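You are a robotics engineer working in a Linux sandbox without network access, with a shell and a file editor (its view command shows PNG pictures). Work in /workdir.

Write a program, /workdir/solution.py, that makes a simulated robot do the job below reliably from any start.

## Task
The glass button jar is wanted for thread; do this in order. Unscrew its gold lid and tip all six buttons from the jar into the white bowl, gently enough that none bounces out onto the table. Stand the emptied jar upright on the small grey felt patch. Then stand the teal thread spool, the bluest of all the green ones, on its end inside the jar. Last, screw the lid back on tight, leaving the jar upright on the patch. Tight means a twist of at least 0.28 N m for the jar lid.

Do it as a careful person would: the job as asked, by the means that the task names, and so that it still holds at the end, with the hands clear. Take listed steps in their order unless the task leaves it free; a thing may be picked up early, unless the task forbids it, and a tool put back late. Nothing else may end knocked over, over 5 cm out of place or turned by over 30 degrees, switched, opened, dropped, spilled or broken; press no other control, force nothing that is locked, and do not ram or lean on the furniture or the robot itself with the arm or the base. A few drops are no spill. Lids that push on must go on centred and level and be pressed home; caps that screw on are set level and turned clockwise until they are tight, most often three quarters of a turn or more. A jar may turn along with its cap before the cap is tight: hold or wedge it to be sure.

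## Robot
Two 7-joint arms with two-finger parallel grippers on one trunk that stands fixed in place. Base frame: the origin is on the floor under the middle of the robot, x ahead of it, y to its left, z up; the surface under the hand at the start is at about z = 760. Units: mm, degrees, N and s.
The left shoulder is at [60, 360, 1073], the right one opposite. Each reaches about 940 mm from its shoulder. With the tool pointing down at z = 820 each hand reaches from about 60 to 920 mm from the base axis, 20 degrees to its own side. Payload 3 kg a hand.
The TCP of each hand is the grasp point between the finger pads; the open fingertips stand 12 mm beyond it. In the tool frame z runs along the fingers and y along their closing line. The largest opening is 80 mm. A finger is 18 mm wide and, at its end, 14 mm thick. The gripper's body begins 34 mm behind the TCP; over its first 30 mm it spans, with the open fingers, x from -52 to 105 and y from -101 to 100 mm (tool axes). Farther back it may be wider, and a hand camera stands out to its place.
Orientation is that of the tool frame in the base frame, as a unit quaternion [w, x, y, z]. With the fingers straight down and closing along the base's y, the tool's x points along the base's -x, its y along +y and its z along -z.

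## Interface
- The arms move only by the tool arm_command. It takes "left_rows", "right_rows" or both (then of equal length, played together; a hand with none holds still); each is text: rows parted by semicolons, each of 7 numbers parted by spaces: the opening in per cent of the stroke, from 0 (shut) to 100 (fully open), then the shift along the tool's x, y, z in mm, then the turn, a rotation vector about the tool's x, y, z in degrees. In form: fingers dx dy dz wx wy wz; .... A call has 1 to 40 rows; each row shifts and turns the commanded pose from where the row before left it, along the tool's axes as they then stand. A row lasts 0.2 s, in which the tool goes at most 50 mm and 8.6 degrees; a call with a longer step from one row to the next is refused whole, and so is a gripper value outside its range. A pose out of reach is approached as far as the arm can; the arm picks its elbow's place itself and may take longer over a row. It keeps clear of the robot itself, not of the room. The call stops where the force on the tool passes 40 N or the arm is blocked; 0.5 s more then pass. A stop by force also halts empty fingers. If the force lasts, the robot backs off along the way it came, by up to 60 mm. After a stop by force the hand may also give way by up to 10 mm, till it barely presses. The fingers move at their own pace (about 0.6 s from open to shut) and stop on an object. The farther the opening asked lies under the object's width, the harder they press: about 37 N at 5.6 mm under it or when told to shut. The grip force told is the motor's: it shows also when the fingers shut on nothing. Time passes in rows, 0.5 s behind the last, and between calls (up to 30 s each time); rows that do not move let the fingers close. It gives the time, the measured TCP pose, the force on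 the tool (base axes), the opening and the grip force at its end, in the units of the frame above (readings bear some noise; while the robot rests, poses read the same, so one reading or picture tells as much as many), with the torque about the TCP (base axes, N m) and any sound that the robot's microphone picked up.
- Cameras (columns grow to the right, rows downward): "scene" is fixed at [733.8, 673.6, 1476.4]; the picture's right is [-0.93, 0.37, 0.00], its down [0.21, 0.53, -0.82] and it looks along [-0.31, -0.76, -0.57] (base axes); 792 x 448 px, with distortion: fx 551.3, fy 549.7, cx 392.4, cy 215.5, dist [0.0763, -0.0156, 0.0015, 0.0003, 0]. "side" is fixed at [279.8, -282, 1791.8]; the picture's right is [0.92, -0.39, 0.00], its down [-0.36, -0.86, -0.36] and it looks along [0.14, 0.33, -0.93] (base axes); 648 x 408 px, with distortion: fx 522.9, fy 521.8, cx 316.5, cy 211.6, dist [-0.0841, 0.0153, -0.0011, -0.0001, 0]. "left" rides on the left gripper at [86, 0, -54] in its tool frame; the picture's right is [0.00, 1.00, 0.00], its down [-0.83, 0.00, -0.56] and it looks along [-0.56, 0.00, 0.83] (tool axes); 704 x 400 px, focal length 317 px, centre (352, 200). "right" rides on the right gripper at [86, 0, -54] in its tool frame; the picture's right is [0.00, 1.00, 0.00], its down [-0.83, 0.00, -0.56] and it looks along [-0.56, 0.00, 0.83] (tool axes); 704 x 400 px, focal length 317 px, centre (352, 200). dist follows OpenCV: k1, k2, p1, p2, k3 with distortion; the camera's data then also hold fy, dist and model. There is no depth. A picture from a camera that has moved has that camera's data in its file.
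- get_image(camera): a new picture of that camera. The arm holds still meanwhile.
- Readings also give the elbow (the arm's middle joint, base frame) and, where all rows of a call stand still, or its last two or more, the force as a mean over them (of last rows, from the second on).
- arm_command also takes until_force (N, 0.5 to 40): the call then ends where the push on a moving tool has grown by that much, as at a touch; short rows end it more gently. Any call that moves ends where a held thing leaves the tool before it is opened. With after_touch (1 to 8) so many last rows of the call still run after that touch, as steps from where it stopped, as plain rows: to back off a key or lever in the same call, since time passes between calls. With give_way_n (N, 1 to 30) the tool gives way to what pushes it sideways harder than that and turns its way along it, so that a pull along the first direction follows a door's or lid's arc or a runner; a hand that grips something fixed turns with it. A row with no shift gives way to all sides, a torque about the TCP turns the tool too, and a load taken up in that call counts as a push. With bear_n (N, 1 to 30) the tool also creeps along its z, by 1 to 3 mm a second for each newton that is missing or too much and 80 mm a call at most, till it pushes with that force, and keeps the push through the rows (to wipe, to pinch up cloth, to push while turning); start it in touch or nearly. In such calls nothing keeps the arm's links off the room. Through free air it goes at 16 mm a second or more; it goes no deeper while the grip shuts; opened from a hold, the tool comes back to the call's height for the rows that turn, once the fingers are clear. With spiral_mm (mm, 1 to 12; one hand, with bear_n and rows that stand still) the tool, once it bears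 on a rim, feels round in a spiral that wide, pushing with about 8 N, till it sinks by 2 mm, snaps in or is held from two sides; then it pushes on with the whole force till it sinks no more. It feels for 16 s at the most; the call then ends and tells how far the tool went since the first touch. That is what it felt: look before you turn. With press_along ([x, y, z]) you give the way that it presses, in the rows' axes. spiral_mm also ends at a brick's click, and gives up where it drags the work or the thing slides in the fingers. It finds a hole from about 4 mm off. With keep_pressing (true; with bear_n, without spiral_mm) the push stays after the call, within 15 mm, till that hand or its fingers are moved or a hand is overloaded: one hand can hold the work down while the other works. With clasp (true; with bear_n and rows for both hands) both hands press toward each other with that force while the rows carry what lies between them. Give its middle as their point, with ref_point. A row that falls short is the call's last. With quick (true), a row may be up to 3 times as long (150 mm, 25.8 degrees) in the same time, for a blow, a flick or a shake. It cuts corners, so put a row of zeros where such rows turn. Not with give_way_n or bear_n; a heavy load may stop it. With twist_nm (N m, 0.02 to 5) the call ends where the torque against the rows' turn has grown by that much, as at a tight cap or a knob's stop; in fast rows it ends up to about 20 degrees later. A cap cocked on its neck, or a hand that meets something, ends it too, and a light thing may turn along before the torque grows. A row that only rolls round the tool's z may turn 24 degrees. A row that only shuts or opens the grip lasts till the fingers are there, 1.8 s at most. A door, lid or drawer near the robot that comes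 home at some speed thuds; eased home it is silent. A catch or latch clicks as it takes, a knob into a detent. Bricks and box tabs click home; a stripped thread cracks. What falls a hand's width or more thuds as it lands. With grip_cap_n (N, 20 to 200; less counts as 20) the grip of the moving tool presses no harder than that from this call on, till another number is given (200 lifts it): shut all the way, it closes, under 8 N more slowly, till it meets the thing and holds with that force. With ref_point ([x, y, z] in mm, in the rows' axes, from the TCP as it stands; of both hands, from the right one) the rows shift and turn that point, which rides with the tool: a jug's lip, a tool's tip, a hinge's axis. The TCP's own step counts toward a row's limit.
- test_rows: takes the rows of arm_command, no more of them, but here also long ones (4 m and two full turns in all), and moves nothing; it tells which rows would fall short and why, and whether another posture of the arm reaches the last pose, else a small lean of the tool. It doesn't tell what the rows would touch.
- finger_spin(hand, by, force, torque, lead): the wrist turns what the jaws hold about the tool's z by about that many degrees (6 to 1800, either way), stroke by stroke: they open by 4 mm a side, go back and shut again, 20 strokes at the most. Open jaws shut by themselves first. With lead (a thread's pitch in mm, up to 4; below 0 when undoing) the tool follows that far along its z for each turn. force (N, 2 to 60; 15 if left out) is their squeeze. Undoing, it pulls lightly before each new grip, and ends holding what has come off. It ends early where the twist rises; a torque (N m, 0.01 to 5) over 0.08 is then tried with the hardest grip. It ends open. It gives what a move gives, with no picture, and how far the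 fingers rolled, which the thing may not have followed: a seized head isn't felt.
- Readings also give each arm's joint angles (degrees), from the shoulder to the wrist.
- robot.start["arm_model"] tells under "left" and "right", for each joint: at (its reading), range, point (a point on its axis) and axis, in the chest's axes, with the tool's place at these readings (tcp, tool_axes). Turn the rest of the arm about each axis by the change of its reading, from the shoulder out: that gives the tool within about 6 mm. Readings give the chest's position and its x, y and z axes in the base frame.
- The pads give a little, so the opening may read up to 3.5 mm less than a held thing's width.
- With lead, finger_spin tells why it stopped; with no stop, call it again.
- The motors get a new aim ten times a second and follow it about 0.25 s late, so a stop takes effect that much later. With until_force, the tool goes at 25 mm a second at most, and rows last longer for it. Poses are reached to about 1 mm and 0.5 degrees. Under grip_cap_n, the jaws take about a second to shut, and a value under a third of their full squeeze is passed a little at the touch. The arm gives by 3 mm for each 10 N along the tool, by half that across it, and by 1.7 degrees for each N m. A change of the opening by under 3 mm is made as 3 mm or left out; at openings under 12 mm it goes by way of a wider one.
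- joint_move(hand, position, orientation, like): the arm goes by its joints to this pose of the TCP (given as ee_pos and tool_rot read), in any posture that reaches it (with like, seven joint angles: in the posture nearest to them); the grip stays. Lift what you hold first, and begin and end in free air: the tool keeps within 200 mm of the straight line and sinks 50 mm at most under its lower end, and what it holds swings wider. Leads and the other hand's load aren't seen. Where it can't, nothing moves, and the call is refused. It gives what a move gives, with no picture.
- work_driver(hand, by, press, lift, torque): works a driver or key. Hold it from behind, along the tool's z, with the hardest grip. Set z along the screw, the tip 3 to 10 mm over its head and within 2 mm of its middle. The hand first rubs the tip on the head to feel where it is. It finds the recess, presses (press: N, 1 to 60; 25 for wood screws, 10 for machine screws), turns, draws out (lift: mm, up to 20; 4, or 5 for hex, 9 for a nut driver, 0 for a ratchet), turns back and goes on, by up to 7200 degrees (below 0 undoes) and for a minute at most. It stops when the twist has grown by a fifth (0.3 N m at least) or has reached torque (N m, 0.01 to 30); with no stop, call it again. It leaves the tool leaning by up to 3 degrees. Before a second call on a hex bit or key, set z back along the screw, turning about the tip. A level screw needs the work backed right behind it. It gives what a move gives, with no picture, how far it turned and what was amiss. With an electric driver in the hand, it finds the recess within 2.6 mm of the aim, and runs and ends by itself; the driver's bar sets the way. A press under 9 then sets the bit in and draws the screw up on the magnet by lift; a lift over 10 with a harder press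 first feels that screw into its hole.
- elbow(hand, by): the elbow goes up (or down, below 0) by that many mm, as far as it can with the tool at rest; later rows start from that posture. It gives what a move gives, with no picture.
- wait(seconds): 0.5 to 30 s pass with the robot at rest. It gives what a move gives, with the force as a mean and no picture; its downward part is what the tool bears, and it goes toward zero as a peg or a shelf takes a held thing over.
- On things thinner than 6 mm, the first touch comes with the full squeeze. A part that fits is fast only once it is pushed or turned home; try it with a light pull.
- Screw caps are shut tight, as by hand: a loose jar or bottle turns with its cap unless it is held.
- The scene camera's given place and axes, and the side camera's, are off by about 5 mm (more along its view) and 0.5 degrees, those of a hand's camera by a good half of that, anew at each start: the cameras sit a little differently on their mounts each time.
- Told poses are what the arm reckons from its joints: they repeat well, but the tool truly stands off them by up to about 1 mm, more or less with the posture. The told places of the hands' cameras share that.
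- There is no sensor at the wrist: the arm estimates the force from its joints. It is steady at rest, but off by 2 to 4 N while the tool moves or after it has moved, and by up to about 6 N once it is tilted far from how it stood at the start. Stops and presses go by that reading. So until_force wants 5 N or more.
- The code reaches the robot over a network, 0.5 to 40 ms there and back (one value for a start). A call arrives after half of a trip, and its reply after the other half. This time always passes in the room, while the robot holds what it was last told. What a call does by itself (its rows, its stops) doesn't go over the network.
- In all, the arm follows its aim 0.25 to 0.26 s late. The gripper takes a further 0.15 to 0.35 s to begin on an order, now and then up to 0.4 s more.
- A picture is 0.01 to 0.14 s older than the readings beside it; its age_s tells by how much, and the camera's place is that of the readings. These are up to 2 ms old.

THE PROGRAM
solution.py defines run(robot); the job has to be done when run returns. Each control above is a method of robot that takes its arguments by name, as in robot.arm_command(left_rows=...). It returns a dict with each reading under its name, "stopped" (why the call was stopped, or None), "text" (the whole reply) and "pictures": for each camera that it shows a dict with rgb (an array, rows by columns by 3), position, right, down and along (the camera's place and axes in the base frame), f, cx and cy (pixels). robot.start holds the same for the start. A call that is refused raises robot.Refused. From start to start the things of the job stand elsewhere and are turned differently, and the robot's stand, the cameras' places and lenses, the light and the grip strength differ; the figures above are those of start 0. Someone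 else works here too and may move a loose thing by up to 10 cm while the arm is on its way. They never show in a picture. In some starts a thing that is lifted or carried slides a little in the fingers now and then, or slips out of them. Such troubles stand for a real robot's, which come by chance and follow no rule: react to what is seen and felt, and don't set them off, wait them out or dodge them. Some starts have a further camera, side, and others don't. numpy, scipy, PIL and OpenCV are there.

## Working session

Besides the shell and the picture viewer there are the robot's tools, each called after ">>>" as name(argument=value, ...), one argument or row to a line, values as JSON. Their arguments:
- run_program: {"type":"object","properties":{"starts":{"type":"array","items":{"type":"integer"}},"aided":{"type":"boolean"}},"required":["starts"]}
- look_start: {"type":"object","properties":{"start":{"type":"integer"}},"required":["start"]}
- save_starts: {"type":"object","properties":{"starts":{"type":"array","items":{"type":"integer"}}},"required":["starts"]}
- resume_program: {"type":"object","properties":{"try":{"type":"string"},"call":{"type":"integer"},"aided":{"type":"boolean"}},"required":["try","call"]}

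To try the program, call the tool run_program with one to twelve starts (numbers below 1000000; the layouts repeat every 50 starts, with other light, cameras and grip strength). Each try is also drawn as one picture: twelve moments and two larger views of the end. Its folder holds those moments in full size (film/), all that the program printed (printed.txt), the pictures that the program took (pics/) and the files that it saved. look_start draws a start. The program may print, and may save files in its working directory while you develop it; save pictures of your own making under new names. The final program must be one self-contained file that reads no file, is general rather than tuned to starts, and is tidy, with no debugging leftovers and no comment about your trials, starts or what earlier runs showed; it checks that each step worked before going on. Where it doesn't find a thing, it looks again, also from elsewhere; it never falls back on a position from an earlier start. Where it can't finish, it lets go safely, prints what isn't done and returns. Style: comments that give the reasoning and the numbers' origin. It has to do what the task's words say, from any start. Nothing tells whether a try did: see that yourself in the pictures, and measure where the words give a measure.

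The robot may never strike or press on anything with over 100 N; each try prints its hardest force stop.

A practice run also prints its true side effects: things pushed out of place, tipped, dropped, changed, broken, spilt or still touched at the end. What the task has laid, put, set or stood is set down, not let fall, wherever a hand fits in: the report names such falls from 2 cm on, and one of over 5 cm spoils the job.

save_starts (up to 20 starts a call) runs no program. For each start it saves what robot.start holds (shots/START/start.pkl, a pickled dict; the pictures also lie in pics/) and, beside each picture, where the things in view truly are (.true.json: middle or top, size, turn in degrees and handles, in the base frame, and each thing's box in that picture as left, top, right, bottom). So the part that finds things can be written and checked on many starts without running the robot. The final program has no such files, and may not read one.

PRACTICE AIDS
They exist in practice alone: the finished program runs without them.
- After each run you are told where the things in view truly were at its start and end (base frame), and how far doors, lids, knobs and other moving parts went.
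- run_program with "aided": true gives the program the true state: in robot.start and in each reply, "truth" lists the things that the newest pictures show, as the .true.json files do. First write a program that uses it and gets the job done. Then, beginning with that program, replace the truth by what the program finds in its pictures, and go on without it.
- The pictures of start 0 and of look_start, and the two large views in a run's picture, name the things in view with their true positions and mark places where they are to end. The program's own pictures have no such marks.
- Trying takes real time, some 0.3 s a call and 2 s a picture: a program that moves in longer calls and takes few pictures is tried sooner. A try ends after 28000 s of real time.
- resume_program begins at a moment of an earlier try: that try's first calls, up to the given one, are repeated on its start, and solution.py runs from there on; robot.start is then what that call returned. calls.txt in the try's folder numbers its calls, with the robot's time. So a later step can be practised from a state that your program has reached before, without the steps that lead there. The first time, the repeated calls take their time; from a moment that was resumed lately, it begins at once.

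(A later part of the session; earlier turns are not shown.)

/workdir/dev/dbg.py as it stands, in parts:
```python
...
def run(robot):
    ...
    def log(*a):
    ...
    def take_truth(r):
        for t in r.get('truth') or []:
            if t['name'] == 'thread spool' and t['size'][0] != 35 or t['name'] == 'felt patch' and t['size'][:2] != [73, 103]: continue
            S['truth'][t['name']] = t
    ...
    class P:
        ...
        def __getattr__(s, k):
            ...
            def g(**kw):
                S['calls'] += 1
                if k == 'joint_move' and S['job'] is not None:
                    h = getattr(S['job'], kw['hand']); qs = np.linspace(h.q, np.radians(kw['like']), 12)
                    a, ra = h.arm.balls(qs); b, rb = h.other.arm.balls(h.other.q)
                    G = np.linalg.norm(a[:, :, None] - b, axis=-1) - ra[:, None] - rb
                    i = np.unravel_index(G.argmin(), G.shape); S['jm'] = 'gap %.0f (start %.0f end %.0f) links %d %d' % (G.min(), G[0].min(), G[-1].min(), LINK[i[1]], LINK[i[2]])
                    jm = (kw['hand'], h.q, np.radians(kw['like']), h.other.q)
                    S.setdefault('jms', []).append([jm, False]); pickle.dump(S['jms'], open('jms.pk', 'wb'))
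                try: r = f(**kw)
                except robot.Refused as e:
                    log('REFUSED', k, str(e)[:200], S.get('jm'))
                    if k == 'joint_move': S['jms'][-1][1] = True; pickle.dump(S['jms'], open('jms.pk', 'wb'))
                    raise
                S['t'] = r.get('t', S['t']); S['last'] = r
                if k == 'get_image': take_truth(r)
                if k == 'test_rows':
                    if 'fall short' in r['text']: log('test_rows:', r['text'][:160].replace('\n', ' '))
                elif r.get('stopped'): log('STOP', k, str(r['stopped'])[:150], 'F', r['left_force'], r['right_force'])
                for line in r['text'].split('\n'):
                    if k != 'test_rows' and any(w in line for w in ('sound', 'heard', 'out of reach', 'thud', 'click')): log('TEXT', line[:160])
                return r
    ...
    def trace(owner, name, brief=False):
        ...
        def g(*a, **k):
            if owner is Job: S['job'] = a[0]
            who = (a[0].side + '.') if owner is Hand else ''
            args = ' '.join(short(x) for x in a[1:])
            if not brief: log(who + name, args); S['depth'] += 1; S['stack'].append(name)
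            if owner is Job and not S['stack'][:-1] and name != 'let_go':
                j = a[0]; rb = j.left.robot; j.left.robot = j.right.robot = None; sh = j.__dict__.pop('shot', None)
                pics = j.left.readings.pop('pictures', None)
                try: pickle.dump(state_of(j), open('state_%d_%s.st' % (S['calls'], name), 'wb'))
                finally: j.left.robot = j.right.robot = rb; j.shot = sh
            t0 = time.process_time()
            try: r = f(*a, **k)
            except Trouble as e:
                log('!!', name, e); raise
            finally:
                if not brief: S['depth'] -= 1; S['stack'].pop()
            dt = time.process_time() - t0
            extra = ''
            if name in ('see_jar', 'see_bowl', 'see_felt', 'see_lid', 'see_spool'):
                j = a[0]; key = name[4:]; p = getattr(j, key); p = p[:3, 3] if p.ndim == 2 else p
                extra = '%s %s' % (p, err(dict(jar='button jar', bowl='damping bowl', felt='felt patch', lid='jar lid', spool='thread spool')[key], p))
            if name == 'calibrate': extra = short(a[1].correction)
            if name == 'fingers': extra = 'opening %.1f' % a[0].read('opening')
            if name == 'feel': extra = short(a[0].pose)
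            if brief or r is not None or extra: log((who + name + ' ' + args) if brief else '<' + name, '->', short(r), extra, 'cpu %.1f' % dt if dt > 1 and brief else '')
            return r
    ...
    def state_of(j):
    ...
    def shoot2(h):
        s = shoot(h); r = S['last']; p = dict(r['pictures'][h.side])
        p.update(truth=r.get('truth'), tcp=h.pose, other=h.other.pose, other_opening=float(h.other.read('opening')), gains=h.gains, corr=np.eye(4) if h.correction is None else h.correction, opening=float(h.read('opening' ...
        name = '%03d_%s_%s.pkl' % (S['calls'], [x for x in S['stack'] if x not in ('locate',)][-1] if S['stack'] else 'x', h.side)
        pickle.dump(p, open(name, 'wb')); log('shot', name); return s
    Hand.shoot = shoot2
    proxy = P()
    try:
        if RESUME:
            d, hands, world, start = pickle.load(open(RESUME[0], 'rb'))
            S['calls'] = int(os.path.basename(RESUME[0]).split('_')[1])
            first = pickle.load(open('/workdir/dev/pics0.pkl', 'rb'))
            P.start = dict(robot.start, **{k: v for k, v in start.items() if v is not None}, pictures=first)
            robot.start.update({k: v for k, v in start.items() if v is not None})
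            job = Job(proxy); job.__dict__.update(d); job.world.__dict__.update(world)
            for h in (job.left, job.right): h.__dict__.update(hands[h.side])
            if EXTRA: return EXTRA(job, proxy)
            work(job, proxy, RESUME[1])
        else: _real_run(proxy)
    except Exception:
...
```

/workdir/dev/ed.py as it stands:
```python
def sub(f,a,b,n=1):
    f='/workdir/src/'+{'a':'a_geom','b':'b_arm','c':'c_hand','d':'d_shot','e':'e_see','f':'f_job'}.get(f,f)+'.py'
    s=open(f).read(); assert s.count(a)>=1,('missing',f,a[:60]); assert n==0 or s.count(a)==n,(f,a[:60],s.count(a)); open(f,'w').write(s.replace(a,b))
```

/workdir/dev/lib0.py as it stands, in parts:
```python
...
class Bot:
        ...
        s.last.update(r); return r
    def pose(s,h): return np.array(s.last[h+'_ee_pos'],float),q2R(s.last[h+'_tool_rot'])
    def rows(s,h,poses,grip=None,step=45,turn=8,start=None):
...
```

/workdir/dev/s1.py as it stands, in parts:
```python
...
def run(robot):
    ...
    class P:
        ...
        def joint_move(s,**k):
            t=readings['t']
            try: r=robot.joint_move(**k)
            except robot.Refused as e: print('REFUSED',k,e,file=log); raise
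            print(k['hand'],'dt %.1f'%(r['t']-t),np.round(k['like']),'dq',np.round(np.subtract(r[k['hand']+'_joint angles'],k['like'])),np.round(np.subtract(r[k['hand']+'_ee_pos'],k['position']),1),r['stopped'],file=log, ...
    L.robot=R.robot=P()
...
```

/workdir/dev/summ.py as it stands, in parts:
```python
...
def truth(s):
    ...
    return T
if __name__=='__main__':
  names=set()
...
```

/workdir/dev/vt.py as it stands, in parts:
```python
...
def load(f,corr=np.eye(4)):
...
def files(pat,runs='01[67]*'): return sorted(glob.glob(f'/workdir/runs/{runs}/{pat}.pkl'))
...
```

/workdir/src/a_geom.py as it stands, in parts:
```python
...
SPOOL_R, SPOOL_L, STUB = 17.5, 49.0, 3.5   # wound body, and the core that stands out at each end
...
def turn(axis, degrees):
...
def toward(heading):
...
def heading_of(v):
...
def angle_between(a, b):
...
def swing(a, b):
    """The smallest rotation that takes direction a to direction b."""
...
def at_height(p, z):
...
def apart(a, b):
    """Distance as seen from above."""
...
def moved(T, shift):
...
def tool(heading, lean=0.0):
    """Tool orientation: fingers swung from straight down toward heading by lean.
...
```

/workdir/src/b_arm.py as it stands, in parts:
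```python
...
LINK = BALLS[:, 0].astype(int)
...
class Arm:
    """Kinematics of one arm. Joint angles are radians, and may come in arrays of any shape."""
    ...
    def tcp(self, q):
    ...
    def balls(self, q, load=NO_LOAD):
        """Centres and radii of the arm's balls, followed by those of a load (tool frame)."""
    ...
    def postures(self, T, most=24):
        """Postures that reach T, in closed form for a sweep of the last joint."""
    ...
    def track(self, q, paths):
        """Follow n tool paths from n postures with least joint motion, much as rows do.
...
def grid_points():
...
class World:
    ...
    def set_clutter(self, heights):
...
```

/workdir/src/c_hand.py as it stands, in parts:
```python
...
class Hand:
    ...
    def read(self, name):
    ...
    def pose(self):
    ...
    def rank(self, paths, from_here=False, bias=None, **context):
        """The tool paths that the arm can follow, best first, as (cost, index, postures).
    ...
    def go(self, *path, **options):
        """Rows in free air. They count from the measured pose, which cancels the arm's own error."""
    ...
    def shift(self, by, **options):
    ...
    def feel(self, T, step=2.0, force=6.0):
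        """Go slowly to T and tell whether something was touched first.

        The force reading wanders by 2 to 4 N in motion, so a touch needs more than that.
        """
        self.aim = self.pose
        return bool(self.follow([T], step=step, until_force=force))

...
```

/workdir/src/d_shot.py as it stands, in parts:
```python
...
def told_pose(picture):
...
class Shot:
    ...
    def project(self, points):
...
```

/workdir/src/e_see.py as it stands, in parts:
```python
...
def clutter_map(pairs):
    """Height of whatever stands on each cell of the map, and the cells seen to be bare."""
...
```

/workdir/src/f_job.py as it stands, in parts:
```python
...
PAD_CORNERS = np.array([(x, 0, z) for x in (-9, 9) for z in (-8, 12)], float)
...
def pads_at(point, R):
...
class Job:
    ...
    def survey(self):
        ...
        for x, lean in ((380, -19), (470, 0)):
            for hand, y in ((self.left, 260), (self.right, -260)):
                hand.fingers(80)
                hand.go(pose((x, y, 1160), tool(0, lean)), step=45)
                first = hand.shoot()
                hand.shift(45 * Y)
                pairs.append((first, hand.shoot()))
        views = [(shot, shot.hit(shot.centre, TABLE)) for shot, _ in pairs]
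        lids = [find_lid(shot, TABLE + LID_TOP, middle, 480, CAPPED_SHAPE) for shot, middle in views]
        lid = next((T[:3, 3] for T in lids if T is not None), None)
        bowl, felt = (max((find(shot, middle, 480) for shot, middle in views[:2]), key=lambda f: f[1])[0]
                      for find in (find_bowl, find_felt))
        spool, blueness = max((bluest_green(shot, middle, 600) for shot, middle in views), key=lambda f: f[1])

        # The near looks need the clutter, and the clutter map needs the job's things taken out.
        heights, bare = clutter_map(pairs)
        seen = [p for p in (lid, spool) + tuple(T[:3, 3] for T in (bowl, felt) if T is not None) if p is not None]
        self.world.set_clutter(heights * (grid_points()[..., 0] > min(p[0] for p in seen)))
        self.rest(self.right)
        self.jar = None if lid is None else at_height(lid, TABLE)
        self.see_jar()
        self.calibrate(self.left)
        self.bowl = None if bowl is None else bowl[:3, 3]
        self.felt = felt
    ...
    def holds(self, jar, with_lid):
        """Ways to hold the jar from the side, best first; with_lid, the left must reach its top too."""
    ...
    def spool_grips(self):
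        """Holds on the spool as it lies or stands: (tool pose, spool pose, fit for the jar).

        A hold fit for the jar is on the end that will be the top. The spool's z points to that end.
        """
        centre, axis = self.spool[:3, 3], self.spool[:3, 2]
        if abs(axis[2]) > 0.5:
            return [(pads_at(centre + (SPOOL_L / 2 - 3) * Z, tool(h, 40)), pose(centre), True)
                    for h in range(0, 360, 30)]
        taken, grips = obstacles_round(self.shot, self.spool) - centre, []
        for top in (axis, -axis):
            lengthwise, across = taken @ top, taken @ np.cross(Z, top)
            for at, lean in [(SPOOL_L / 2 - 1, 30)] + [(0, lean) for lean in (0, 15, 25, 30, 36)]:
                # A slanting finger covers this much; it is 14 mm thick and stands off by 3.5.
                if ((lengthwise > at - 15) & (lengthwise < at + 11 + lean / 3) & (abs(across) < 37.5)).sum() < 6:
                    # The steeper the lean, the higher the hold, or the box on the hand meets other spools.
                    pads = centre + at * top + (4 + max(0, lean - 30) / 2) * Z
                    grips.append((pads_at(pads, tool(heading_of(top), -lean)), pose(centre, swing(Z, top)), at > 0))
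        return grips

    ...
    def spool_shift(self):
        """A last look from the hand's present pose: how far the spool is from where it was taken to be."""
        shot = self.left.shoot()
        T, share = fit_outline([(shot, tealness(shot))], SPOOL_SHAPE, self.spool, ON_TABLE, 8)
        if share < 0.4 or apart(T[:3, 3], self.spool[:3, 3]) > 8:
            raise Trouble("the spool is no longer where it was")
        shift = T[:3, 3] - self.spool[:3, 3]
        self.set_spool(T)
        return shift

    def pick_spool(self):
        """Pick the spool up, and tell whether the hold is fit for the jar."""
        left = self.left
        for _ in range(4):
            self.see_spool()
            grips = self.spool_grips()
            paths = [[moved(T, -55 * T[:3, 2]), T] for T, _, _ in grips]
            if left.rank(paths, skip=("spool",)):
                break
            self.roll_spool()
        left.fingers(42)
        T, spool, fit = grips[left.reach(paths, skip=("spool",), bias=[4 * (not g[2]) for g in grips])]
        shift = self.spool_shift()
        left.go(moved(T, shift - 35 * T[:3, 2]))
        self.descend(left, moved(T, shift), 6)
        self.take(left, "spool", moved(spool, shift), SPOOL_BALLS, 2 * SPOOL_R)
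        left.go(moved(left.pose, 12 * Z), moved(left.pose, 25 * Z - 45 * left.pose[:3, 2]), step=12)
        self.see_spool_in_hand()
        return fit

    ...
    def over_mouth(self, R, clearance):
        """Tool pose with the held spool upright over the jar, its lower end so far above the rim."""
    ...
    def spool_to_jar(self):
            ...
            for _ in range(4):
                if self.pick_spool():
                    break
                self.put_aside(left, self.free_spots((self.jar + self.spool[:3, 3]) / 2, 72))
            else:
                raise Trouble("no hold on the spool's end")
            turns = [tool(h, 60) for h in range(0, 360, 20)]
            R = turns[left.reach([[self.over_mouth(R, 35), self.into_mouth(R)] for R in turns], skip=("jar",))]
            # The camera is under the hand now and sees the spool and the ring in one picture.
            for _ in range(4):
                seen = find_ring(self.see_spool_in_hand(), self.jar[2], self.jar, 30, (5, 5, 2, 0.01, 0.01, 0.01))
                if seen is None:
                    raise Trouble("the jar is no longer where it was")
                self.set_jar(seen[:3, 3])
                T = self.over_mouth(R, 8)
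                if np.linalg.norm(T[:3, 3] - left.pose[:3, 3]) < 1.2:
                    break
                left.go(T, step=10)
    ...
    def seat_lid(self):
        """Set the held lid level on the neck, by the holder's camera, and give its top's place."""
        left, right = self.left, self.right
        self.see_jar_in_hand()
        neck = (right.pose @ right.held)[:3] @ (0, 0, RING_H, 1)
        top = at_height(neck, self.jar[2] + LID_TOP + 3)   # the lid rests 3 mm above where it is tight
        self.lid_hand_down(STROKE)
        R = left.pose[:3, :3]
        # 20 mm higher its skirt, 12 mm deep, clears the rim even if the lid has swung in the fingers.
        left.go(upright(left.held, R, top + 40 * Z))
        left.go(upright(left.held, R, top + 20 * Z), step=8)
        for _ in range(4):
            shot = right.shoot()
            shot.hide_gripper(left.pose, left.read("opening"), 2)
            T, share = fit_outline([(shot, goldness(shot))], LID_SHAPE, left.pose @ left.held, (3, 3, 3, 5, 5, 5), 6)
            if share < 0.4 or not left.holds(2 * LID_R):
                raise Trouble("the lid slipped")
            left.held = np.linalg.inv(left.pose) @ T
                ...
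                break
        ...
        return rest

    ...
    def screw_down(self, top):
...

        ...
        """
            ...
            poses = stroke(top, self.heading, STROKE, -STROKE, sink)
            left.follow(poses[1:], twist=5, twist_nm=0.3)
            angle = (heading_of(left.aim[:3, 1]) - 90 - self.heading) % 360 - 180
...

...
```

View /tmp/o.png

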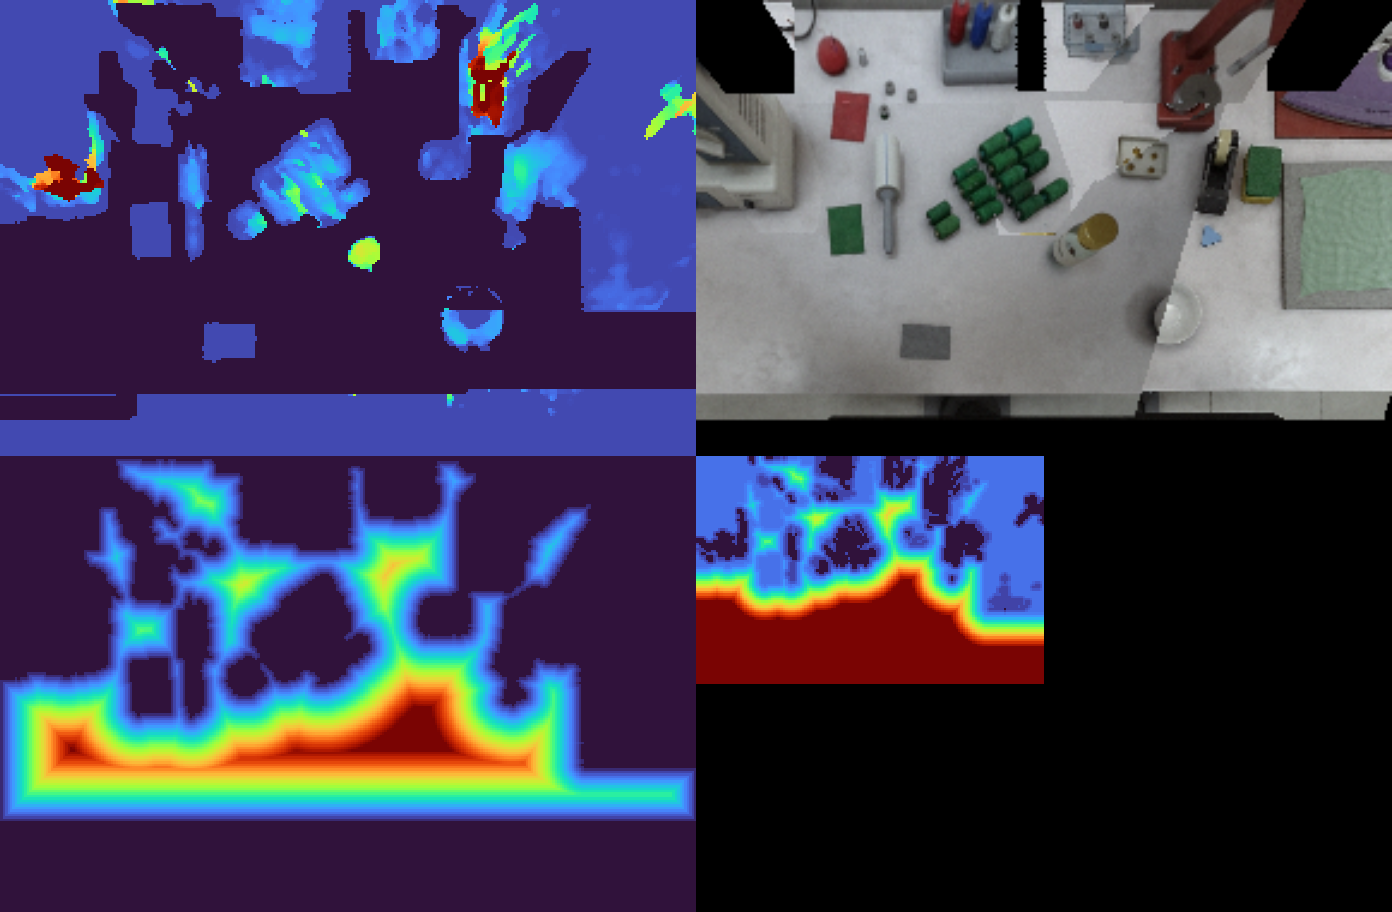

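```bash
cd /workdir && cat > /tmp/v.py <<'E'
exec(open('/workdir/dev/vt.py').read())
S=[load(f) for f in files('*survey*','018*')]
h,bare=clutter_map([(S[i],S[i+1]) for i in range(0,8,2)]); P=grid_points()
for c,r in (((519,-11),60),((385,-235),90),((338,270),85)):
    m=apart(P,np.array(c))<r; h[m]=0; bare[m]=True
pickle.dump((h,bare),open('/workdir/dev/clutter5.pk','wb'))
E
python3 /tmp/v.py; cat > dev/fake.py <<'E'
"""Offline stand-in: kinematics only, finders answer from the truth. usage: fake.py layouts... (log in /tmp/fake/N/log.txt)"""
import os
os.environ['OMP_NUM_THREADS']=os.environ['OPENBLAS_NUM_THREADS']='1'
import sys,glob,pickle,time,io,contextlib
sys.path.insert(0,'/workdir/dev')
from summ import truth
def one(n):
    G={}; exec('\n'.join(open(f).read() for f in sorted(glob.glob('/workdir/src/*.py'))),G); globals().update({k:v for k,v in G.items() if k!='__builtins__'})
    start=pickle.load(open(f'/workdir/shots/{n%40}/start.pkl','rb')); T=truth(n%40); c=lambda k:np.array(T[k]['centre'],float)
    sp=c('thread spool'); d=np.rint((sp[:2]-(758,89))/5).astype(int)
    O=dict(jar=pose(at_height(c('button jar'),760)),bowl=pose(at_height(c('damping bowl'),760)),felt=pose(at_height(c('felt patch'),763),turn(Z,T['felt patch']['yaw']+90)),spool=pose(at_height(sp,777.5),swing(Z,toward(-59))))
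    if n>=40:
        rng=np.random.default_rng(n)
        for _ in range(100):
            k=('jar','bowl','felt')[n//40%3]; p=O[k][:3,3]+rng.uniform(40,100)*toward(rng.uniform(0,360)); r=dict(jar=35,bowl=62,felt=62)
            if all(apart(p,O[j][:3,3])>r[k]+r[j] for j in r if j!=k) and sp[0]-758+240+r[k]*.7<p[0]<sp[0]-200: O[k][:3,3]=p; break
    O['lid']=O['jar']@pose(101*Z); St=dict(turn=0.0,on=True,rolled=0,t=0.0,tilt=0,injar=False)
    h,bare=pickle.load(open('/workdir/dev/clutter5.pk','rb')); h=ndimage.shift(h,d,order=0,mode='nearest'); bare=ndimage.shift(bare,d,order=0,mode='nearest')
    G['clutter_map']=lambda pairs:(h,bare)
    class H: pass
    A={}
    for s in('left','right'):
        a=A[s]=H(); a.arm=Arm(start,s); a.q=np.radians(start[s+'_joint angles']); a.T=a.arm.tcp(a.q); a.open=80; a.hold=None
        a.mount=np.linalg.inv(a.T)@told_pose(start['pictures'][s])
    W=dict(jar=62.4,lid=53,spool=34.6)
    def reply(stopped=None,text=''):
        r=dict(stopped=stopped,text=text,t=St['t'])
        for s,a in A.items():
            r.update({s+'_ee_pos':a.T[:3,3].round(1).tolist(),s+'_tool_rot':np.roll(Rotation.from_matrix(a.T[:3,:3]).as_quat(),1).tolist(),s+'_opening':a.open,s+'_joint angles':np.degrees(a.q).tolist(),s+'_force':[0,0,0],s+'_moment':[0,0,-np.clip((-St['turn']+25)/25,0,1)*(St['on'] and A['left'].hold=='lid' and St.get('off',False))]})
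        return r
    def setpose(a,Tn):
        if a.hold=='lid' and St['on'] and A['right'].hold=='jar': St['turn']=max(0,St['turn']+(heading_of(Tn[:3,1])-heading_of(a.T[:3,1])+180)%360-180)
        a.T=Tn
        if a.hold:
            k='jar' if a.hold=='lid' and St['on'] and A['right'].hold!='jar' else a.hold
            if not(k=='lid' and St['on']): O[k]=Tn@a.rel[k]
            St['tilt']=max(St['tilt'],angle_between(O['jar'][:3,2],Z))
        if St['on']: O['lid']=O['jar']@pose((101+min(3,St['turn']/90))*Z)
        if St['injar']: O['spool']=O['jar']@pose(32*Z)
    def base(p): l=np.linalg.inv(O['felt'])@np.append(p,1); return 763 if (abs(l[:2])<(51,36)).all() else 760
    def touch(a,Tn):
        up=Tn[2,3]>a.T[2,3]
        if a.hold=='lid' and St['on'] and A['right'].hold=='jar':
            if up and St['turn']>290: St['on']=False; St['off']=True; return False
            return up
        if not a.hold: return a.open<1 and min((PAD_CORNERS@Tn[:3,:3].T+Tn[:3,3])[:,2])<795
        k='jar' if a.hold=='lid' and St['on'] else a.hold
        p=(Tn@a.rel[k])[:3,3]
        if up: return False
        if k=='lid' and apart(p,O['jar'][:3,3])<10 and p[2]<O['jar'][2,3]+104: St['on']=True; St['turn']=274; return True
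        return p[2]-dict(jar=0,lid=15,spool=17.5)[k]<base(p)
    class R:
        class Refused(Exception): pass
        def __init__(s): s.start=dict(start,**reply())
        def joint_move(s,hand,position,orientation,like):
            a=A[hand]; St['t']+=1+np.degrees(abs(np.radians(like)-a.q).max())/40; a.q=np.radians(like); setpose(a,pose(position,Rotation.from_quat(np.roll(orientation,-1)).as_matrix())); return reply()
        def path(s,k):
            side='left' if 'left_rows' in k else 'right'; a=A[side]; Tn=a.T; P=[]
            rows=np.array([r.split() for r in k[side+'_rows'].split(';')],float); assert len(rows)<=40
            for r in rows: Tn=Tn@pose(r[1:4],turn(r[4:],1)); P.append(Tn)
            way,miss=a.arm.track(a.q[None],np.array([P])); return a,rows,P,way[0],miss[0]
        def test_rows(s,**k): return dict(text='fall short' if s.path(k)[4]>8 else 'ok')
        def arm_command(s,**k):
            a,rows,P,way,miss=s.path(k); St['t']+=.5+.2*len(rows)
            if np.linalg.norm(rows[:,1:4],axis=1).max()>50 or np.linalg.norm(rows[:,4:],axis=1).max()>8.6: raise s.Refused('step')
            if miss>8: a.q=way[-1]; setpose(a,a.arm.tcp(a.q)); return reply(text='out of reach')
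            g=rows[0,0]*.8
            if g>0:
                if a.hold=='spool' and apart(O['spool'][:3,3],O['jar'][:3,3])<4: St['injar']=True; St['fall']=O['spool'][2,3]-O['jar'][2,3]-32
                a.hold=None; a.open=g
            elif a.open>0 and not a.hold:
                near=lambda k,z:np.linalg.norm((O[k]@(0,0,z,1))[:3]-a.T[:3,3])
                a.hold=next((k for k,z,r in(('lid',-2,10),('jar',53,12),('jar',98,8),('spool',0,30)) if near(k,z)<r),None)
                a.open=(48 if a.hold=='jar' and a.T[2,3]>850 else W[a.hold]) if a.hold else 0; a.rel={k:np.linalg.inv(a.T)@O[k] for k in O}
            for Tn,q in zip(P,way):
                if 'until_force' in k and touch(a,Tn): return reply('touch')
                if 'twist_nm' in k and St['turn']<20: return reply('twist')
                if a.open<1 and not a.hold and a.T[2,3]<815 and abs(Tn[2,3]-a.T[2,3])<.1 and apart(Tn[:3,3],O['spool'][:3,3])<60:
                    O['spool']=moved(O['spool'],(Tn-a.T)[:3,3]/2)
                a.q=q; setpose(a,Tn)
            return reply()
        def get_image(s,camera):
            a=A[camera]; F=a.T@a.mount
            return dict(reply(),pictures={camera:dict(rgb=np.full((400,704,3),100,np.uint8),position=F[:3,3],right=F[:3,0],down=F[:3,1],along=F[:3,2],f=317,cx=352,cy=200)})
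    def seen(shot,k,near,reach,z=0):
        p=(O[k]@(0,0,z,1))[:3]; uv=shot.project(p)
        return O[k].copy() if (0<uv).all() and (uv<(704,400)).all() and abs(p-near)[:2].max()<reach+40 else None
    def fit(views,shape,T,*a,**k):
        if shape is G['SPOOL_SHAPE']: Tn=O['spool'].copy(); return (Tn if Tn[:3,2]@T[:3,2]>0 else Tn@pose(0*Z,turn(X,180))),1.
        if shape is G['LID_SHAPE'] or shape is G['CAPPED_SHAPE']: return O['lid'].copy(),1.
        return O['jar']@pose((82-shape[0,2])*Z),1.
    def obstacles(shot,spool):
        ax,ac=toward(-59),toward(31); u,v=np.meshgrid(np.arange(-24,25,1.5),np.arange(-17,18,1.5)); B=u.reshape(-1,1)*ax+v.reshape(-1,1)*ac+at_height(sp,777.5)
        return np.vstack([B-34.5*ac,B-69*ac,B-62*ax-20*ac])
    G.update(table_tint=lambda p:np.ones(3,np.float32),goldness=lambda s:None,tealness=lambda s:None,fit_outline=fit,obstacles_round=obstacles,
      find_lid=lambda shot,z,near,reach,*a,**k:seen(shot,'lid',near,reach) if abs(O['lid'][2,3]-z)<20 else None,
      find_ring=lambda shot,b,near,reach,*a:seen(shot,'jar',near,reach,82),
      find_bowl=lambda shot,near,reach:(lambda t:(t,.6*(t is not None)))(seen(shot,'bowl',near,reach,51)),
      find_felt=lambda shot,near,reach:(lambda t:(t,.8*(t is not None)))(seen(shot,'felt',near,reach)),
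      find_spool=lambda shot,near,reach:seen(shot,'spool',near,reach),
      bluest_green=lambda shot,near,reach:(O['spool'][:3,3].copy(),.7*(seen(shot,'spool',near,reach) is not None)),
      buttons_in=lambda *a:0)
    exec(open('/workdir/dev/dbg.py').read().replace("pickle.dump(p,","(p,").replace("pickle.dump(state_of(j),","(0,").replace("open(name, 'wb')","0"),G)
    os.makedirs(f'/tmp/fake/{n}',exist_ok=True); os.chdir(f'/tmp/fake/{n}'); out=io.StringIO(); t0=time.process_time()
    with contextlib.redirect_stdout(out): G['run'](R())
    l=(np.linalg.inv(O['felt'])@O['jar'][:,3])[:2]
    L=[x for x in out.getvalue().strip().split('\n') if not x.startswith('torque')]
    return f"{n}: t {St['t']:.0f} cpu {time.process_time()-t0:.0f} calls {G['DBG']['calls']} felt {l.round()} tilt {St['tilt']:.0f} fall {St.get('fall',0):.0f} turn {St['turn']:.0f} | "+' / '.join(dict.fromkeys(L))[-330:]
if __name__=='__main__':
    from multiprocessing import Pool
    with Pool(2,maxtasksperchild=1) as p:
        for r in p.imap(one,[int(x) for x in sys.argv[1:]]): print(r,flush=True)
E
timeout 550 python3 dev/fake.py 5 0
```

```text
5: t 402 cpu 5 calls 290 felt [-0. -0.] tilt 150 fall 0 turn 320 | While standing the spool in the jar: the jar is no longer where it was / Not done: standing the spool in the jar, screwing the lid on, leaving the jar on the felt
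0: t 284 cpu 4 calls 204 felt [0. 0.] tilt 150 fall 0 turn 320 | While standing the spool in the jar: there is no room round the spool / Not done: standing the spool in the jar, screwing the lid on, leaving the jar on the felt
```

```bash
cd /workdir && f(){ grep -v "\.travel\|  rest \|fit_outl\|shot" /tmp/fake/$1/log.txt | sed 's/  */ /g; s/ -> None//; s/ arr//g; s/\.00//g; s/\[ /[/g; s/ \]/]/g; s/z\[0 0 100\]//g' | cut -c1-130; }; f 5 | sed -n '/spool_to_jar/,/let_go/p' | head -60 | tail -48; f 0 | sed -n '/pick_spool/,/let_go/p' | head -24
```

```text
 142 199.8 bluest_green [338. 270. 785.] 15 -> ([758. 89. 777.5],0) 
 142 199.8 pick_spool 
 142 199.8 see_spool 
 142 199.8 left.rank [60] -> [41] 
 145 203.5 find_spool [758. 89. 777.5] 110 -> T[758. 89. 777.5] z[52 -86 0] 
 145 203.5 <see_spool [758. 89. 777.5] 
 145 203.5 spool_grips -> () 
 145 203.5 left.rank () -> () 
 145 203.5 roll_spool 
 146 204.2 left.fingers 0 opening 0.0 
 146 204.2 left.rank [12] -> [8] 
 147 205.8 spool_shift 
 148 205.8 <spool_shift -> [0. 0. 0.] 
 150 209.8 STOP arm_command touch F [0, 0, 0] [0, 0, 0]
 150 209.8 left.feel T[744.2 88.6 802.4] z[-9 15 -98] -> True T[744.2 88.6 808.4] z[-9 15 -98] 
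 152 214.4 see_spool 
 152 214.4 left.rank [60] -> [40] 
 154 216.1 find_spool [778.6 101.4 777.5] 110 -> T[778.6 101.4 777.5] z[52 -86 0] 
 154 216.1 <see_spool [778.6 101.4 777.5] 
 154 216.1 spool_grips -> [11] 
 154 216.1 left.rank [11] -> [6] 
 155 216.8 left.fingers 42 opening 42.0 
 155 216.8 left.rank [11] -> [6] 
 156 218.4 spool_shift 
 157 218.4 <spool_shift -> [0. 0. 0.] 
 158 219.1 descend left T[778.6 101.4 783.5] z[0 0 -100] 6
 159 221.4 left.feel T[778.6 101.4 783.5] z[0 0 -100] -> False T[778.6 101.4 783.5] z[0 0 -100] 
 159 221.4 take left spool T[778.6 101.4 777.5] z[52 -86 0] 35
 160 222.1 left.fingers 0 opening 34.6 
 161 223.8 see_spool_in_hand 
 162 223.8 <see_spool_in_hand -> . 
 162 223.8 <pick_spool -> False 
 162 223.8 put_aside left [8]
 162 223.8 left.rank [96] -> [96] 
 166 231.2 set_down left T[505. 45. 784.] z[0 0 -100]
 168 237.0 STOP arm_command touch F [0, 0, 0] [0, 0, 0]
 168 237.0 left.feel T[505. 45. 769.] z[0 0 -100] -> True T[505. 45.1 784.7] z[0 0 -100] 
 169 237.7 left.fingers 60 opening 60.0 
 170 238.8 pick_spool 
 170 238.8 see_spool 
 170 238.8 left.rank [60] -> [56] 
 172 240.0 find_spool [505. 45.1 777.5] 110 -> T[505. 45. 778.7] z[87 -50 0] 
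 172 240.0 <see_spool [505. 45. 778.7] 
 172 240.0 spool_grips -> [12] 
 172 240.0 left.rank [12] -> [12] 
 173 240.7 left.fingers 42 opening 42.0 
 173 240.7 left.rank [12] -> [12] 
 176 247.0 spool_shift 
 141 198.3 pick_spool 
 141 198.3 see_spool 
 141 198.3 left.rank [60] -> [14] 
 145 203.9 find_spool [858. 39. 777.5] 110 -> T[858. 39. 777.5] z[52 -86 0] 
 145 203.9 <see_spool [858. 39. 777.5] 
 145 203.9 spool_grips -> () 
 145 203.9 left.rank () -> () 
 145 203.9 roll_spool 
 146 204.6 left.fingers 0 opening 0.0 
 146 204.6 left.rank [12] -> ((12.33,11,arr)) 
 151 214.6 spool_shift 
 152 214.6 <spool_shift -> [0. 0. 0.] 
 154 218.8 STOP arm_command touch F [0, 0, 0] [0, 0, 0]
 154 218.8 left.feel T[847. 34. 803.9] z[34 -57 -74] -> True T[847. 33.9 810.4] z[34 -57 -74] 
 156 223.4 see_spool 
 156 223.4 left.rank [60] -> [12] 
 158 224.8 find_spool [878.6 51.4 777.5] 110 -> T[878.6 51.4 777.5] z[52 -86 0] 
 158 224.8 <see_spool [878.6 51.4 777.5] 
 158 224.8 spool_grips -> [11] 
 158 224.8 left.rank [11] -> () 
 158 224.8 roll_spool 
 158 224.8 !! roll_spool there is no room round the spool
 158 224.8 !! pick_spool there is no room round the spool
 158 224.8 !! spool_to_jar there is no room round the spool
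```

```bash
cd /workdir && cat > /tmp/p.py <<'E'
import glob,pickle,sys
exec('\n'.join(open(f).read() for f in sorted(glob.glob('/workdir/src/*.py'))))
np.set_printoptions(precision=1,suppress=True,linewidth=170)
class R: start=pickle.load(open('/workdir/shots/5/start.pkl','rb'))
j=Job(R); L=j.left
h,bare=pickle.load(open('dev/clutter5.pk','rb'))
j.right.readings['right_joint angles']=np.degrees([-0.6,-0.6,0.1,2.4,0,1.8,-0.2])
for sp in ((708,139),(758,89),(758,39),(808,89),(808,189),(858,39)):
    j.world.set_clutter(ndimage.shift(h,np.rint((np.array(sp)-(758,89))/5),order=0,mode='nearest'))
    c=at_height(sp,777.5)+24*toward(31); out=[]
    for top in (toward(121),toward(-59)):
        for at,lean in ((23.5,30),(23.5,36),(0,0),(0,15),(0,25),(0,30),(0,36),(0,42)):
            T=pads_at(c+at*top+(4+max(0,lean-30)/2)*Z,tool(heading_of(top),-lean))
            r=L.rank([[moved(T,-55*T[:3,2]),T]]); q=L.arm.postures(T)
            g=np.nan
            if len(q):
                cs,rs=L.arm.balls(q); g=(cs[...,2]-760-rs)[:,LINK>0].min(1).max()
            out.append('%4.1f'%r[0][0] if r else ' -(%d,%.0f)'%(len(q),g))
    print(sp,' '.join(out))
E
python3 /tmp/p.py
```

```text
(708, 139) 11.1 10.5 11.2 12.2 12.3 10.6 11.5 13.2  -(0,nan)  -(0,nan)  7.7  5.8  5.6  -(12,8)  -(0,nan)  -(0,nan)
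(758, 89) 11.2 10.5 11.9 13.4 12.8 10.7 11.6 13.3  -(0,nan)  -(0,nan)  7.8  -(0,nan)  -(0,nan)  -(0,nan)  -(0,nan)  -(0,nan)
(758, 39) 11.3 10.5 11.9 13.8 13.4 11.0 11.6 13.5  -(0,nan)  -(0,nan)  7.8  -(0,nan)  -(0,nan)  -(0,nan)  -(0,nan)  -(0,nan)
(808, 89) 11.4 10.5  -(0,nan) 15.0 13.6 11.1 11.6 13.4  -(0,nan)  -(0,nan)  -(0,nan)  -(0,nan)  -(0,nan)  -(0,nan)  -(0,nan)  -(0,nan)
(808, 189) 11.1 10.5 13.4 12.7 12.6 10.6 11.6 13.2  -(0,nan)  -(0,nan)  7.8  -(0,nan)  -(0,nan)  -(0,nan)  -(0,nan)  -(0,nan)
(858, 39) 13.6 11.4  -(0,nan)  -(0,nan)  -(0,nan)  -(0,nan)  -(0,nan) 14.5  -(0,nan)  -(0,nan)  -(0,nan)  -(0,nan)  -(0,nan)  -(0,nan)  -(0,nan)  -(0,nan)
```

```bash
cd /workdir && python3 - <<'E'
exec(open('dev/ed.py').read())
sub('f','''            for at, lean in [(SPOOL_L / 2 - 1, 30)] + [(0, lean) for lean in (0, 15, 25, 30, 36)]:
''','''            for at, lean in ((SPOOL_L / 2 - 1, 30), (SPOOL_L / 2 - 1, 36), (0, 0), (0, 15), (0, 30), (8, 36), (8, 42)):
''')
sub('f','pose(centre, swing(Z, top)), at > 0))','pose(centre, swing(Z, top)), at > 20))')
sub('f','bias=[4 * (not g[2])','bias=[8 * (not g[2])')
sub('f','''            # The camera is under the hand now and sees the spool and the ring in one picture.
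''','''            # The camera is under the hand now. 15 mm over the rim it still clears the jar, wherever
            # that may be, and sees the spool and the ring in one picture.
            left.go(self.over_mouth(R, 15), step=10)
''')
E
timeout 570 python3 dev/fake.py $(seq 0 39)
```

```text
0: t 389 cpu 5 calls 282 felt [0. 0.] tilt 150 fall 57 turn 10 | Done.
1: t 445 cpu 6 calls 336 felt [0. 0.] tilt 150 fall 56 turn 320 | While screwing the lid on: the left arm cannot get there / Not done: screwing the lid on, leaving the jar on the felt
2: t 393 cpu 5 calls 284 felt [ 0. -0.] tilt 150 fall 56 turn 10 | Done.
3: t 425 cpu 6 calls 324 felt [-0.  0.] tilt 150 fall 56 turn 320 | While screwing the lid on: the left arm cannot get there / Not done: screwing the lid on, leaving the jar on the felt
4: t 372 cpu 5 calls 272 felt [-0.  0.] tilt 150 fall 57 turn 10 | Done.
5: t 386 cpu 4 calls 279 felt [-0. -0.] tilt 150 fall 56 turn 10 | Done.
6: t 372 cpu 5 calls 274 felt [ 0. -0.] tilt 150 fall 57 turn 10 | Done.
7: t 390 cpu 5 calls 279 felt [0. 0.] tilt 150 fall 57 turn 10 | Done.
8: t 380 cpu 5 calls 277 felt [-0. -0.] tilt 150 fall 56 turn 10 | Done.
9: t 387 cpu 5 calls 278 felt [-0. -0.] tilt 150 fall 56 turn 10 | Done.
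10: t 390 cpu 4 calls 281 felt [-0. -0.] tilt 150 fall 57 turn 10 | Done.
11: t 400 cpu 5 calls 286 felt [ 0. -0.] tilt 150 fall 57 turn 10 | Done.
12: t 400 cpu 5 calls 285 felt [-0. -0.] tilt 150 fall 56 turn 10 | Done.
13: t 469 cpu 8 calls 352 felt [ -73. -128.] tilt 150 fall 57 turn 320 | While screwing the lid on: the left arm cannot get there / Not done: screwing the lid on, leaving the jar on the felt
14: t 394 cpu 5 calls 284 felt [ 0. -0.] tilt 150 fall 56 turn 10 | Done.
15: t 385 cpu 5 calls 280 felt [-0.  0.] tilt 150 fall 57 turn 10 | Done.
16: t 482 cpu 9 calls 344 felt [ 0. -0.] tilt 150 fall 57 turn 10 | Done.
17: t 383 cpu 5 calls 279 felt [-0.  0.] tilt 150 fall 56 turn 10 | Done.
18: t 382 cpu 4 calls 275 felt [ 0. -0.] tilt 150 fall 56 turn 10 | Done.
19: t 424 cpu 5 calls 310 felt [-0.  0.] tilt 150 fall 57 turn 10 | While unscrewing the lid: the left arm cannot get there / Done.
20: t 378 cpu 4 calls 277 felt [-0.  0.] tilt 150 fall 57 turn 10 | Done.
21: t 441 cpu 5 calls 336 felt [-0.  0.] tilt 150 fall 57 turn 320 | While screwing the lid on: the left arm cannot get there / Not done: screwing the lid on, leaving the jar on the felt
22: t 376 cpu 5 calls 273 felt [0. 0.] tilt 150 fall 57 turn 10 | Done.
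23: t 422 cpu 6 calls 313 felt [ 0. -0.] tilt 150 fall 56 turn 10 | While unscrewing the lid: the left arm cannot get there / Done.
24: t 394 cpu 6 calls 282 felt [ 0. -0.] tilt 150 fall 57 turn 10 | Done.
25: t 383 cpu 5 calls 279 felt [0. 0.] tilt 150 fall 57 turn 10 | Done.
26: t 395 cpu 5 calls 284 felt [0. 0.] tilt 150 fall 57 turn 10 | Done.
27: t 392 cpu 5 calls 282 felt [ 0. -0.] tilt 150 fall 56 turn 10 | Done.
28: t 384 cpu 5 calls 282 felt [-0.  0.] tilt 150 fall 57 turn 10 | Done.
29: t 388 cpu 4 calls 280 felt [ 0. -0.] tilt 150 fall 56 turn 10 | Done.
30: t 393 cpu 5 calls 282 felt [-0. -0.] tilt 150 fall 57 turn 10 | Done.
31: t 534 cpu 11 calls 417 felt [15.  0.] tilt 150 fall 55 turn 320 | While screwing the lid on: the lid was not found / Not done: screwing the lid on, leaving the jar on the felt
32: t 472 cpu 7 calls 353 felt [  -2. -147.] tilt 150 fall 56 turn 320 | While screwing the lid on: the left arm cannot get there / Not done: screwing the lid on, leaving the jar on the felt
33: t 532 cpu 6 calls 398 felt [-0. -0.] tilt 150 fall 57 turn 320 | While screwing the lid on: the left arm cannot get there / Not done: screwing the lid on, leaving the jar on the felt
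34: t 392 cpu 5 calls 283 felt [0. 0.] tilt 150 fall 57 turn 10 | Done.
35: t 384 cpu 5 calls 280 felt [ 0. -0.] tilt 150 fall 56 turn 10 | Done.
36: t 441 cpu 6 calls 329 felt [ 0. -0.] tilt 150 fall 57 turn 320 | While screwing the lid on: the left arm cannot get there / Not done: screwing the lid on, leaving the jar on the felt
37: t 389 cpu 6 calls 280 felt [-0.  0.] tilt 150 fall 56 turn 10 | Done.
38: t 478 cpu 9 calls 357 felt [-114.  107.] tilt 150 fall 57 turn 320 | While screwing the lid on: the left arm cannot get there / Not done: screwing the lid on, leaving the jar on the felt
39: t 489 cpu 12 calls 370 felt [ -80. -129.] tilt 150 fall 55 turn 320 | While screwing the lid on: the left arm cannot get there / Not done: screwing the lid on, leaving the jar on the felt
```

```bash
cd /workdir && cat > fl <<'E'
#!/bin/bash
grep -v "${2:-XXXX}\|  rest \|fit_outl\|shot\|find_" /tmp/fake/$1/log.txt | sed 's/  */ /g; s/ -> None//; s/ arr//g; s/\.00//g; s/\[ /[/g; s/ \]/]/g; s/z\[0 0 100\]//g' | cut -c1-130
E
chmod +x fl; for n in 1 3 21 33 36 13 32 38 19 23; do echo "== $n"; ./fl $n | grep -m1 -B4 '!!'; ./fl $n | grep "<see_lid\|<see_jar" | tail -2; done
```

```text
== 1
 225 305.9 left.travel [0.4 0.6 0.1 1.7 -0.1 1.5 -0.] T[532.2 156.6 861.9] z[-57 33 -75] 
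 226 305.9 <see_lid [465. 195. 775.] 
 227 306.6 left.fingers 80 opening 80.0 
 227 306.6 left.rank [12] -> () 
 227 306.6 !! pick_lid the left arm cannot get there
 307 407.5 <see_jar [336. 448. 763.] 
 325 428.1 <see_lid [465. 195. 775.] 
== 3
 220 294.7 left.travel [0.9 0.5 -0.1 1.9 -0.1 1.4 -0.1] T[380.5 18. 861.4] z[-33 57 -75] 
 221 294.7 <see_lid [340. 85. 775.] 
 222 295.4 left.fingers 80 opening 80.0 
 222 295.4 left.rank [12] -> () 
 222 295.4 !! pick_lid the left arm cannot get there
 297 389.4 <see_jar [356. 311. 763.] 
 314 409.0 <see_lid [340. 85. 775.] 
== 21
 219 293.3 left.travel [-0.1 0.5 0.1 2. 0.3 1.3 0.4] T[528.7 280.6 860.5] z[-57 -33 -75] 
 220 293.3 <see_lid [460. 240. 775.] 
 221 294.0 left.fingers 80 opening 80.0 
 221 294.0 left.rank [12] -> () 
 221 294.0 !! pick_lid the left arm cannot get there
 306 402.1 <see_jar [328. 460. 763.] 
 325 424.4 <see_lid [460. 240. 775.] 
== 33
 233 312.4 see_jar_in_hand 
 234 312.4 <see_jar_in_hand -> . 
 234 312.4 lid_hand_down 40
 234 312.4 left.rank ([9]) -> () 
 234 312.4 !! lid_hand_down the left arm cannot get there
 370 489.5 <see_lid [450. 40. 775.] 
 381 503.2 <see_jar_in_hand -> . 
== 36
 225 307.8 left.travel [0.5 0.8 0.1 1.5 0. 1.8 0.1] T[481.1 76.9 836.9] z[-72 42 -56] 
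 226 307.8 <see_lid [395. 125. 775.] 
 227 308.5 left.fingers 80 opening 80.0 
 227 308.5 left.rank [12] -> () 
 227 308.5 !! pick_lid the left arm cannot get there
 302 405.0 <see_jar [357. 421. 763.] 
 319 424.9 <see_lid [395. 125. 775.] 
== 13
 242 330.8 left.travel [-0. 0.5 0.1 1.9 0. 1.4 0.1] T[533.9 320.4 861.4] z[-66 0 -75] 
 243 330.8 <see_lid [455. 320. 775.] 
 244 331.5 left.fingers 80 opening 80.0 
 244 331.5 left.rank [12] -> () 
 244 331.5 !! pick_lid the left arm cannot get there
 324 432.8 <see_jar [359.9 475. 760.] 
 342 453.6 <see_lid [455. 320. 775.] 
== 32
 242 329.9 left.travel [0.5 0.8 0.1 1.5 0. 1.8 0.1] T[455.1 51.1 836.2] z[-72 42 -55] 
 243 329.9 <see_lid [370. 100. 775.] 
 244 330.6 left.fingers 80 opening 80.0 
 244 330.6 left.rank [12] -> () 
 244 330.6 !! pick_lid the left arm cannot get there
 324 433.5 <see_jar [320. 460. 760.] 
 342 454.6 <see_lid [370. 100. 775.] 
== 38
 241 327.8 left.travel [0.6 0.2 0.7 2.8 -1.3 1.1 -0.2] T[274.2 125.4 837.] z[72 42 -56] 
 242 327.8 <see_lid [360. 175. 775.] 
 243 328.5 left.fingers 80 opening 80.0 
 243 328.5 left.rank [12] -> () 
 243 328.5 !! pick_lid the left arm cannot get there
 328 438.9 <see_jar [424.9 255.1 760.] 
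 346 460.1 <see_lid [360. 175. 775.] 
== 19
 96 124.5 <holds -> ((8.18,50,[1.7 0.6 -0.4 2. -2.5 0.9 -0.1]),(12.41,60,[2.1 0.8 -0.8 2. -2.8 0.8 0.4])) 
 96 124.5 <lid_spots -> [6] 
 96 124.5 put_aside left [6]
 96 124.5 left.rank [72] -> () 
 96 124.5 !! put_aside the left arm cannot get there
 265 351.7 <see_jar_in_hand -> . 
 306 416.0 <see_jar [347. 349. 763.] 
== 23
 97 123.9 <holds -> [14] 
 97 123.9 <lid_spots -> [6] 
 97 123.9 put_aside left [6]
 97 123.9 left.rank [72] -> () 
 97 123.9 !! put_aside the left arm cannot get there
 266 346.5 <see_jar_in_hand -> . 
 307 410.6 <see_jar [354. 53. 763.] 
```

```bash
cd /workdir && cat > /tmp/p.py <<'E'
import glob,pickle,sys
exec('\n'.join(open(f).read() for f in sorted(glob.glob('/workdir/src/*.py'))))
np.set_printoptions(precision=1,suppress=True,linewidth=170)
class R: start=pickle.load(open('/workdir/shots/5/start.pkl','rb'))
j=Job(R); L=j.left; Rr=j.right
j.left.readings['left_joint angles']=np.degrees([-0.6,-0.6,0.1,2.4,0,1.8,-0.2])
j.right.readings['right_joint angles']=np.degrees([-0.6,-0.6,0.1,2.4,0,1.8,-0.2])
print('y   ',*['%9d'%y for y in range(520,-201,-60)])
for x in range(560,199,-50):
    o=[]
    for y in range(520,-201,-60):
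        p=np.array([x,y,763.]); a=j.holds(p,False); b=j.holds(p,True)
        o.append('%2d/%2d:%3s'%(len(a),len(b),'%.0f'%b[0][0] if b else '-'))
    print(x,' ',*o)
E
python3 /tmp/p.py
```

```text
y          520       460       400       340       280       220       160       100        40       -20       -80      -140      -200
560    0/ 0:  -  0/ 0:  -  4/ 4:  4 10/10:  3 13/13:  3 14/14:  3 14/14:  3 14/14:  3 14/13:  3 14/12:  3 14/12:  2 14/ 7:  2 14/ 8:  3
510    0/ 0:  -  0/ 0:  -  8/ 8:  3 11/11:  3 11/11:  3 14/14:  3 14/14:  3 14/14:  2 14/14:  2 14/13:  3 14/11:  3 14/ 9:  3 14/ 8:  3
460    0/ 0:  -  4/ 4:  6  9/ 9:  3 11/11:  3 13/13:  3 14/14:  3 14/14:  3 14/14:  2 14/14:  2 14/13:  2 14/12:  2 14/12:  2 14/ 7:  2
410    0/ 0:  -  7/ 7:  4  8/ 8:  3 11/11:  3 12/12:  3 14/14:  3 14/14:  3 14/14:  3 14/14:  3 14/13:  3 14/14:  3 14/12:  3 14/11:  2
360    0/ 0:  -  6/ 6:  5  8/ 3:  6 10/ 3:  6 12/ 4:  5 14/11:  4 14/13:  3 14/14:  3 14/14:  3 14/12:  2 14/13:  3 14/14:  3 14/12:  3
310    0/ 0:  -  6/ 0:  -  7/ 0:  -  9/ 0:  - 12/ 0:  - 14/ 2:  6 14/ 9:  4 14/11:  3 14/13:  3 14/13:  2 14/14:  2 14/12:  3 14/11:  3
260    2/ 0:  -  4/ 0:  -  6/ 0:  -  8/ 0:  - 11/ 0:  - 14/ 0:  - 14/ 1:  7 14/ 5:  4 14/11:  3 14/14:  2 14/12:  2 14/11:  3 14/ 4:  3
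210    1/ 0:  -  1/ 0:  -  2/ 0:  -  5/ 0:  - 10/ 0:  - 14/ 0:  - 14/ 0:  - 14/ 3:  5 14/ 8:  3 14/13:  3 14/11:  3 14/ 7:  3 14/ 0:  -
```

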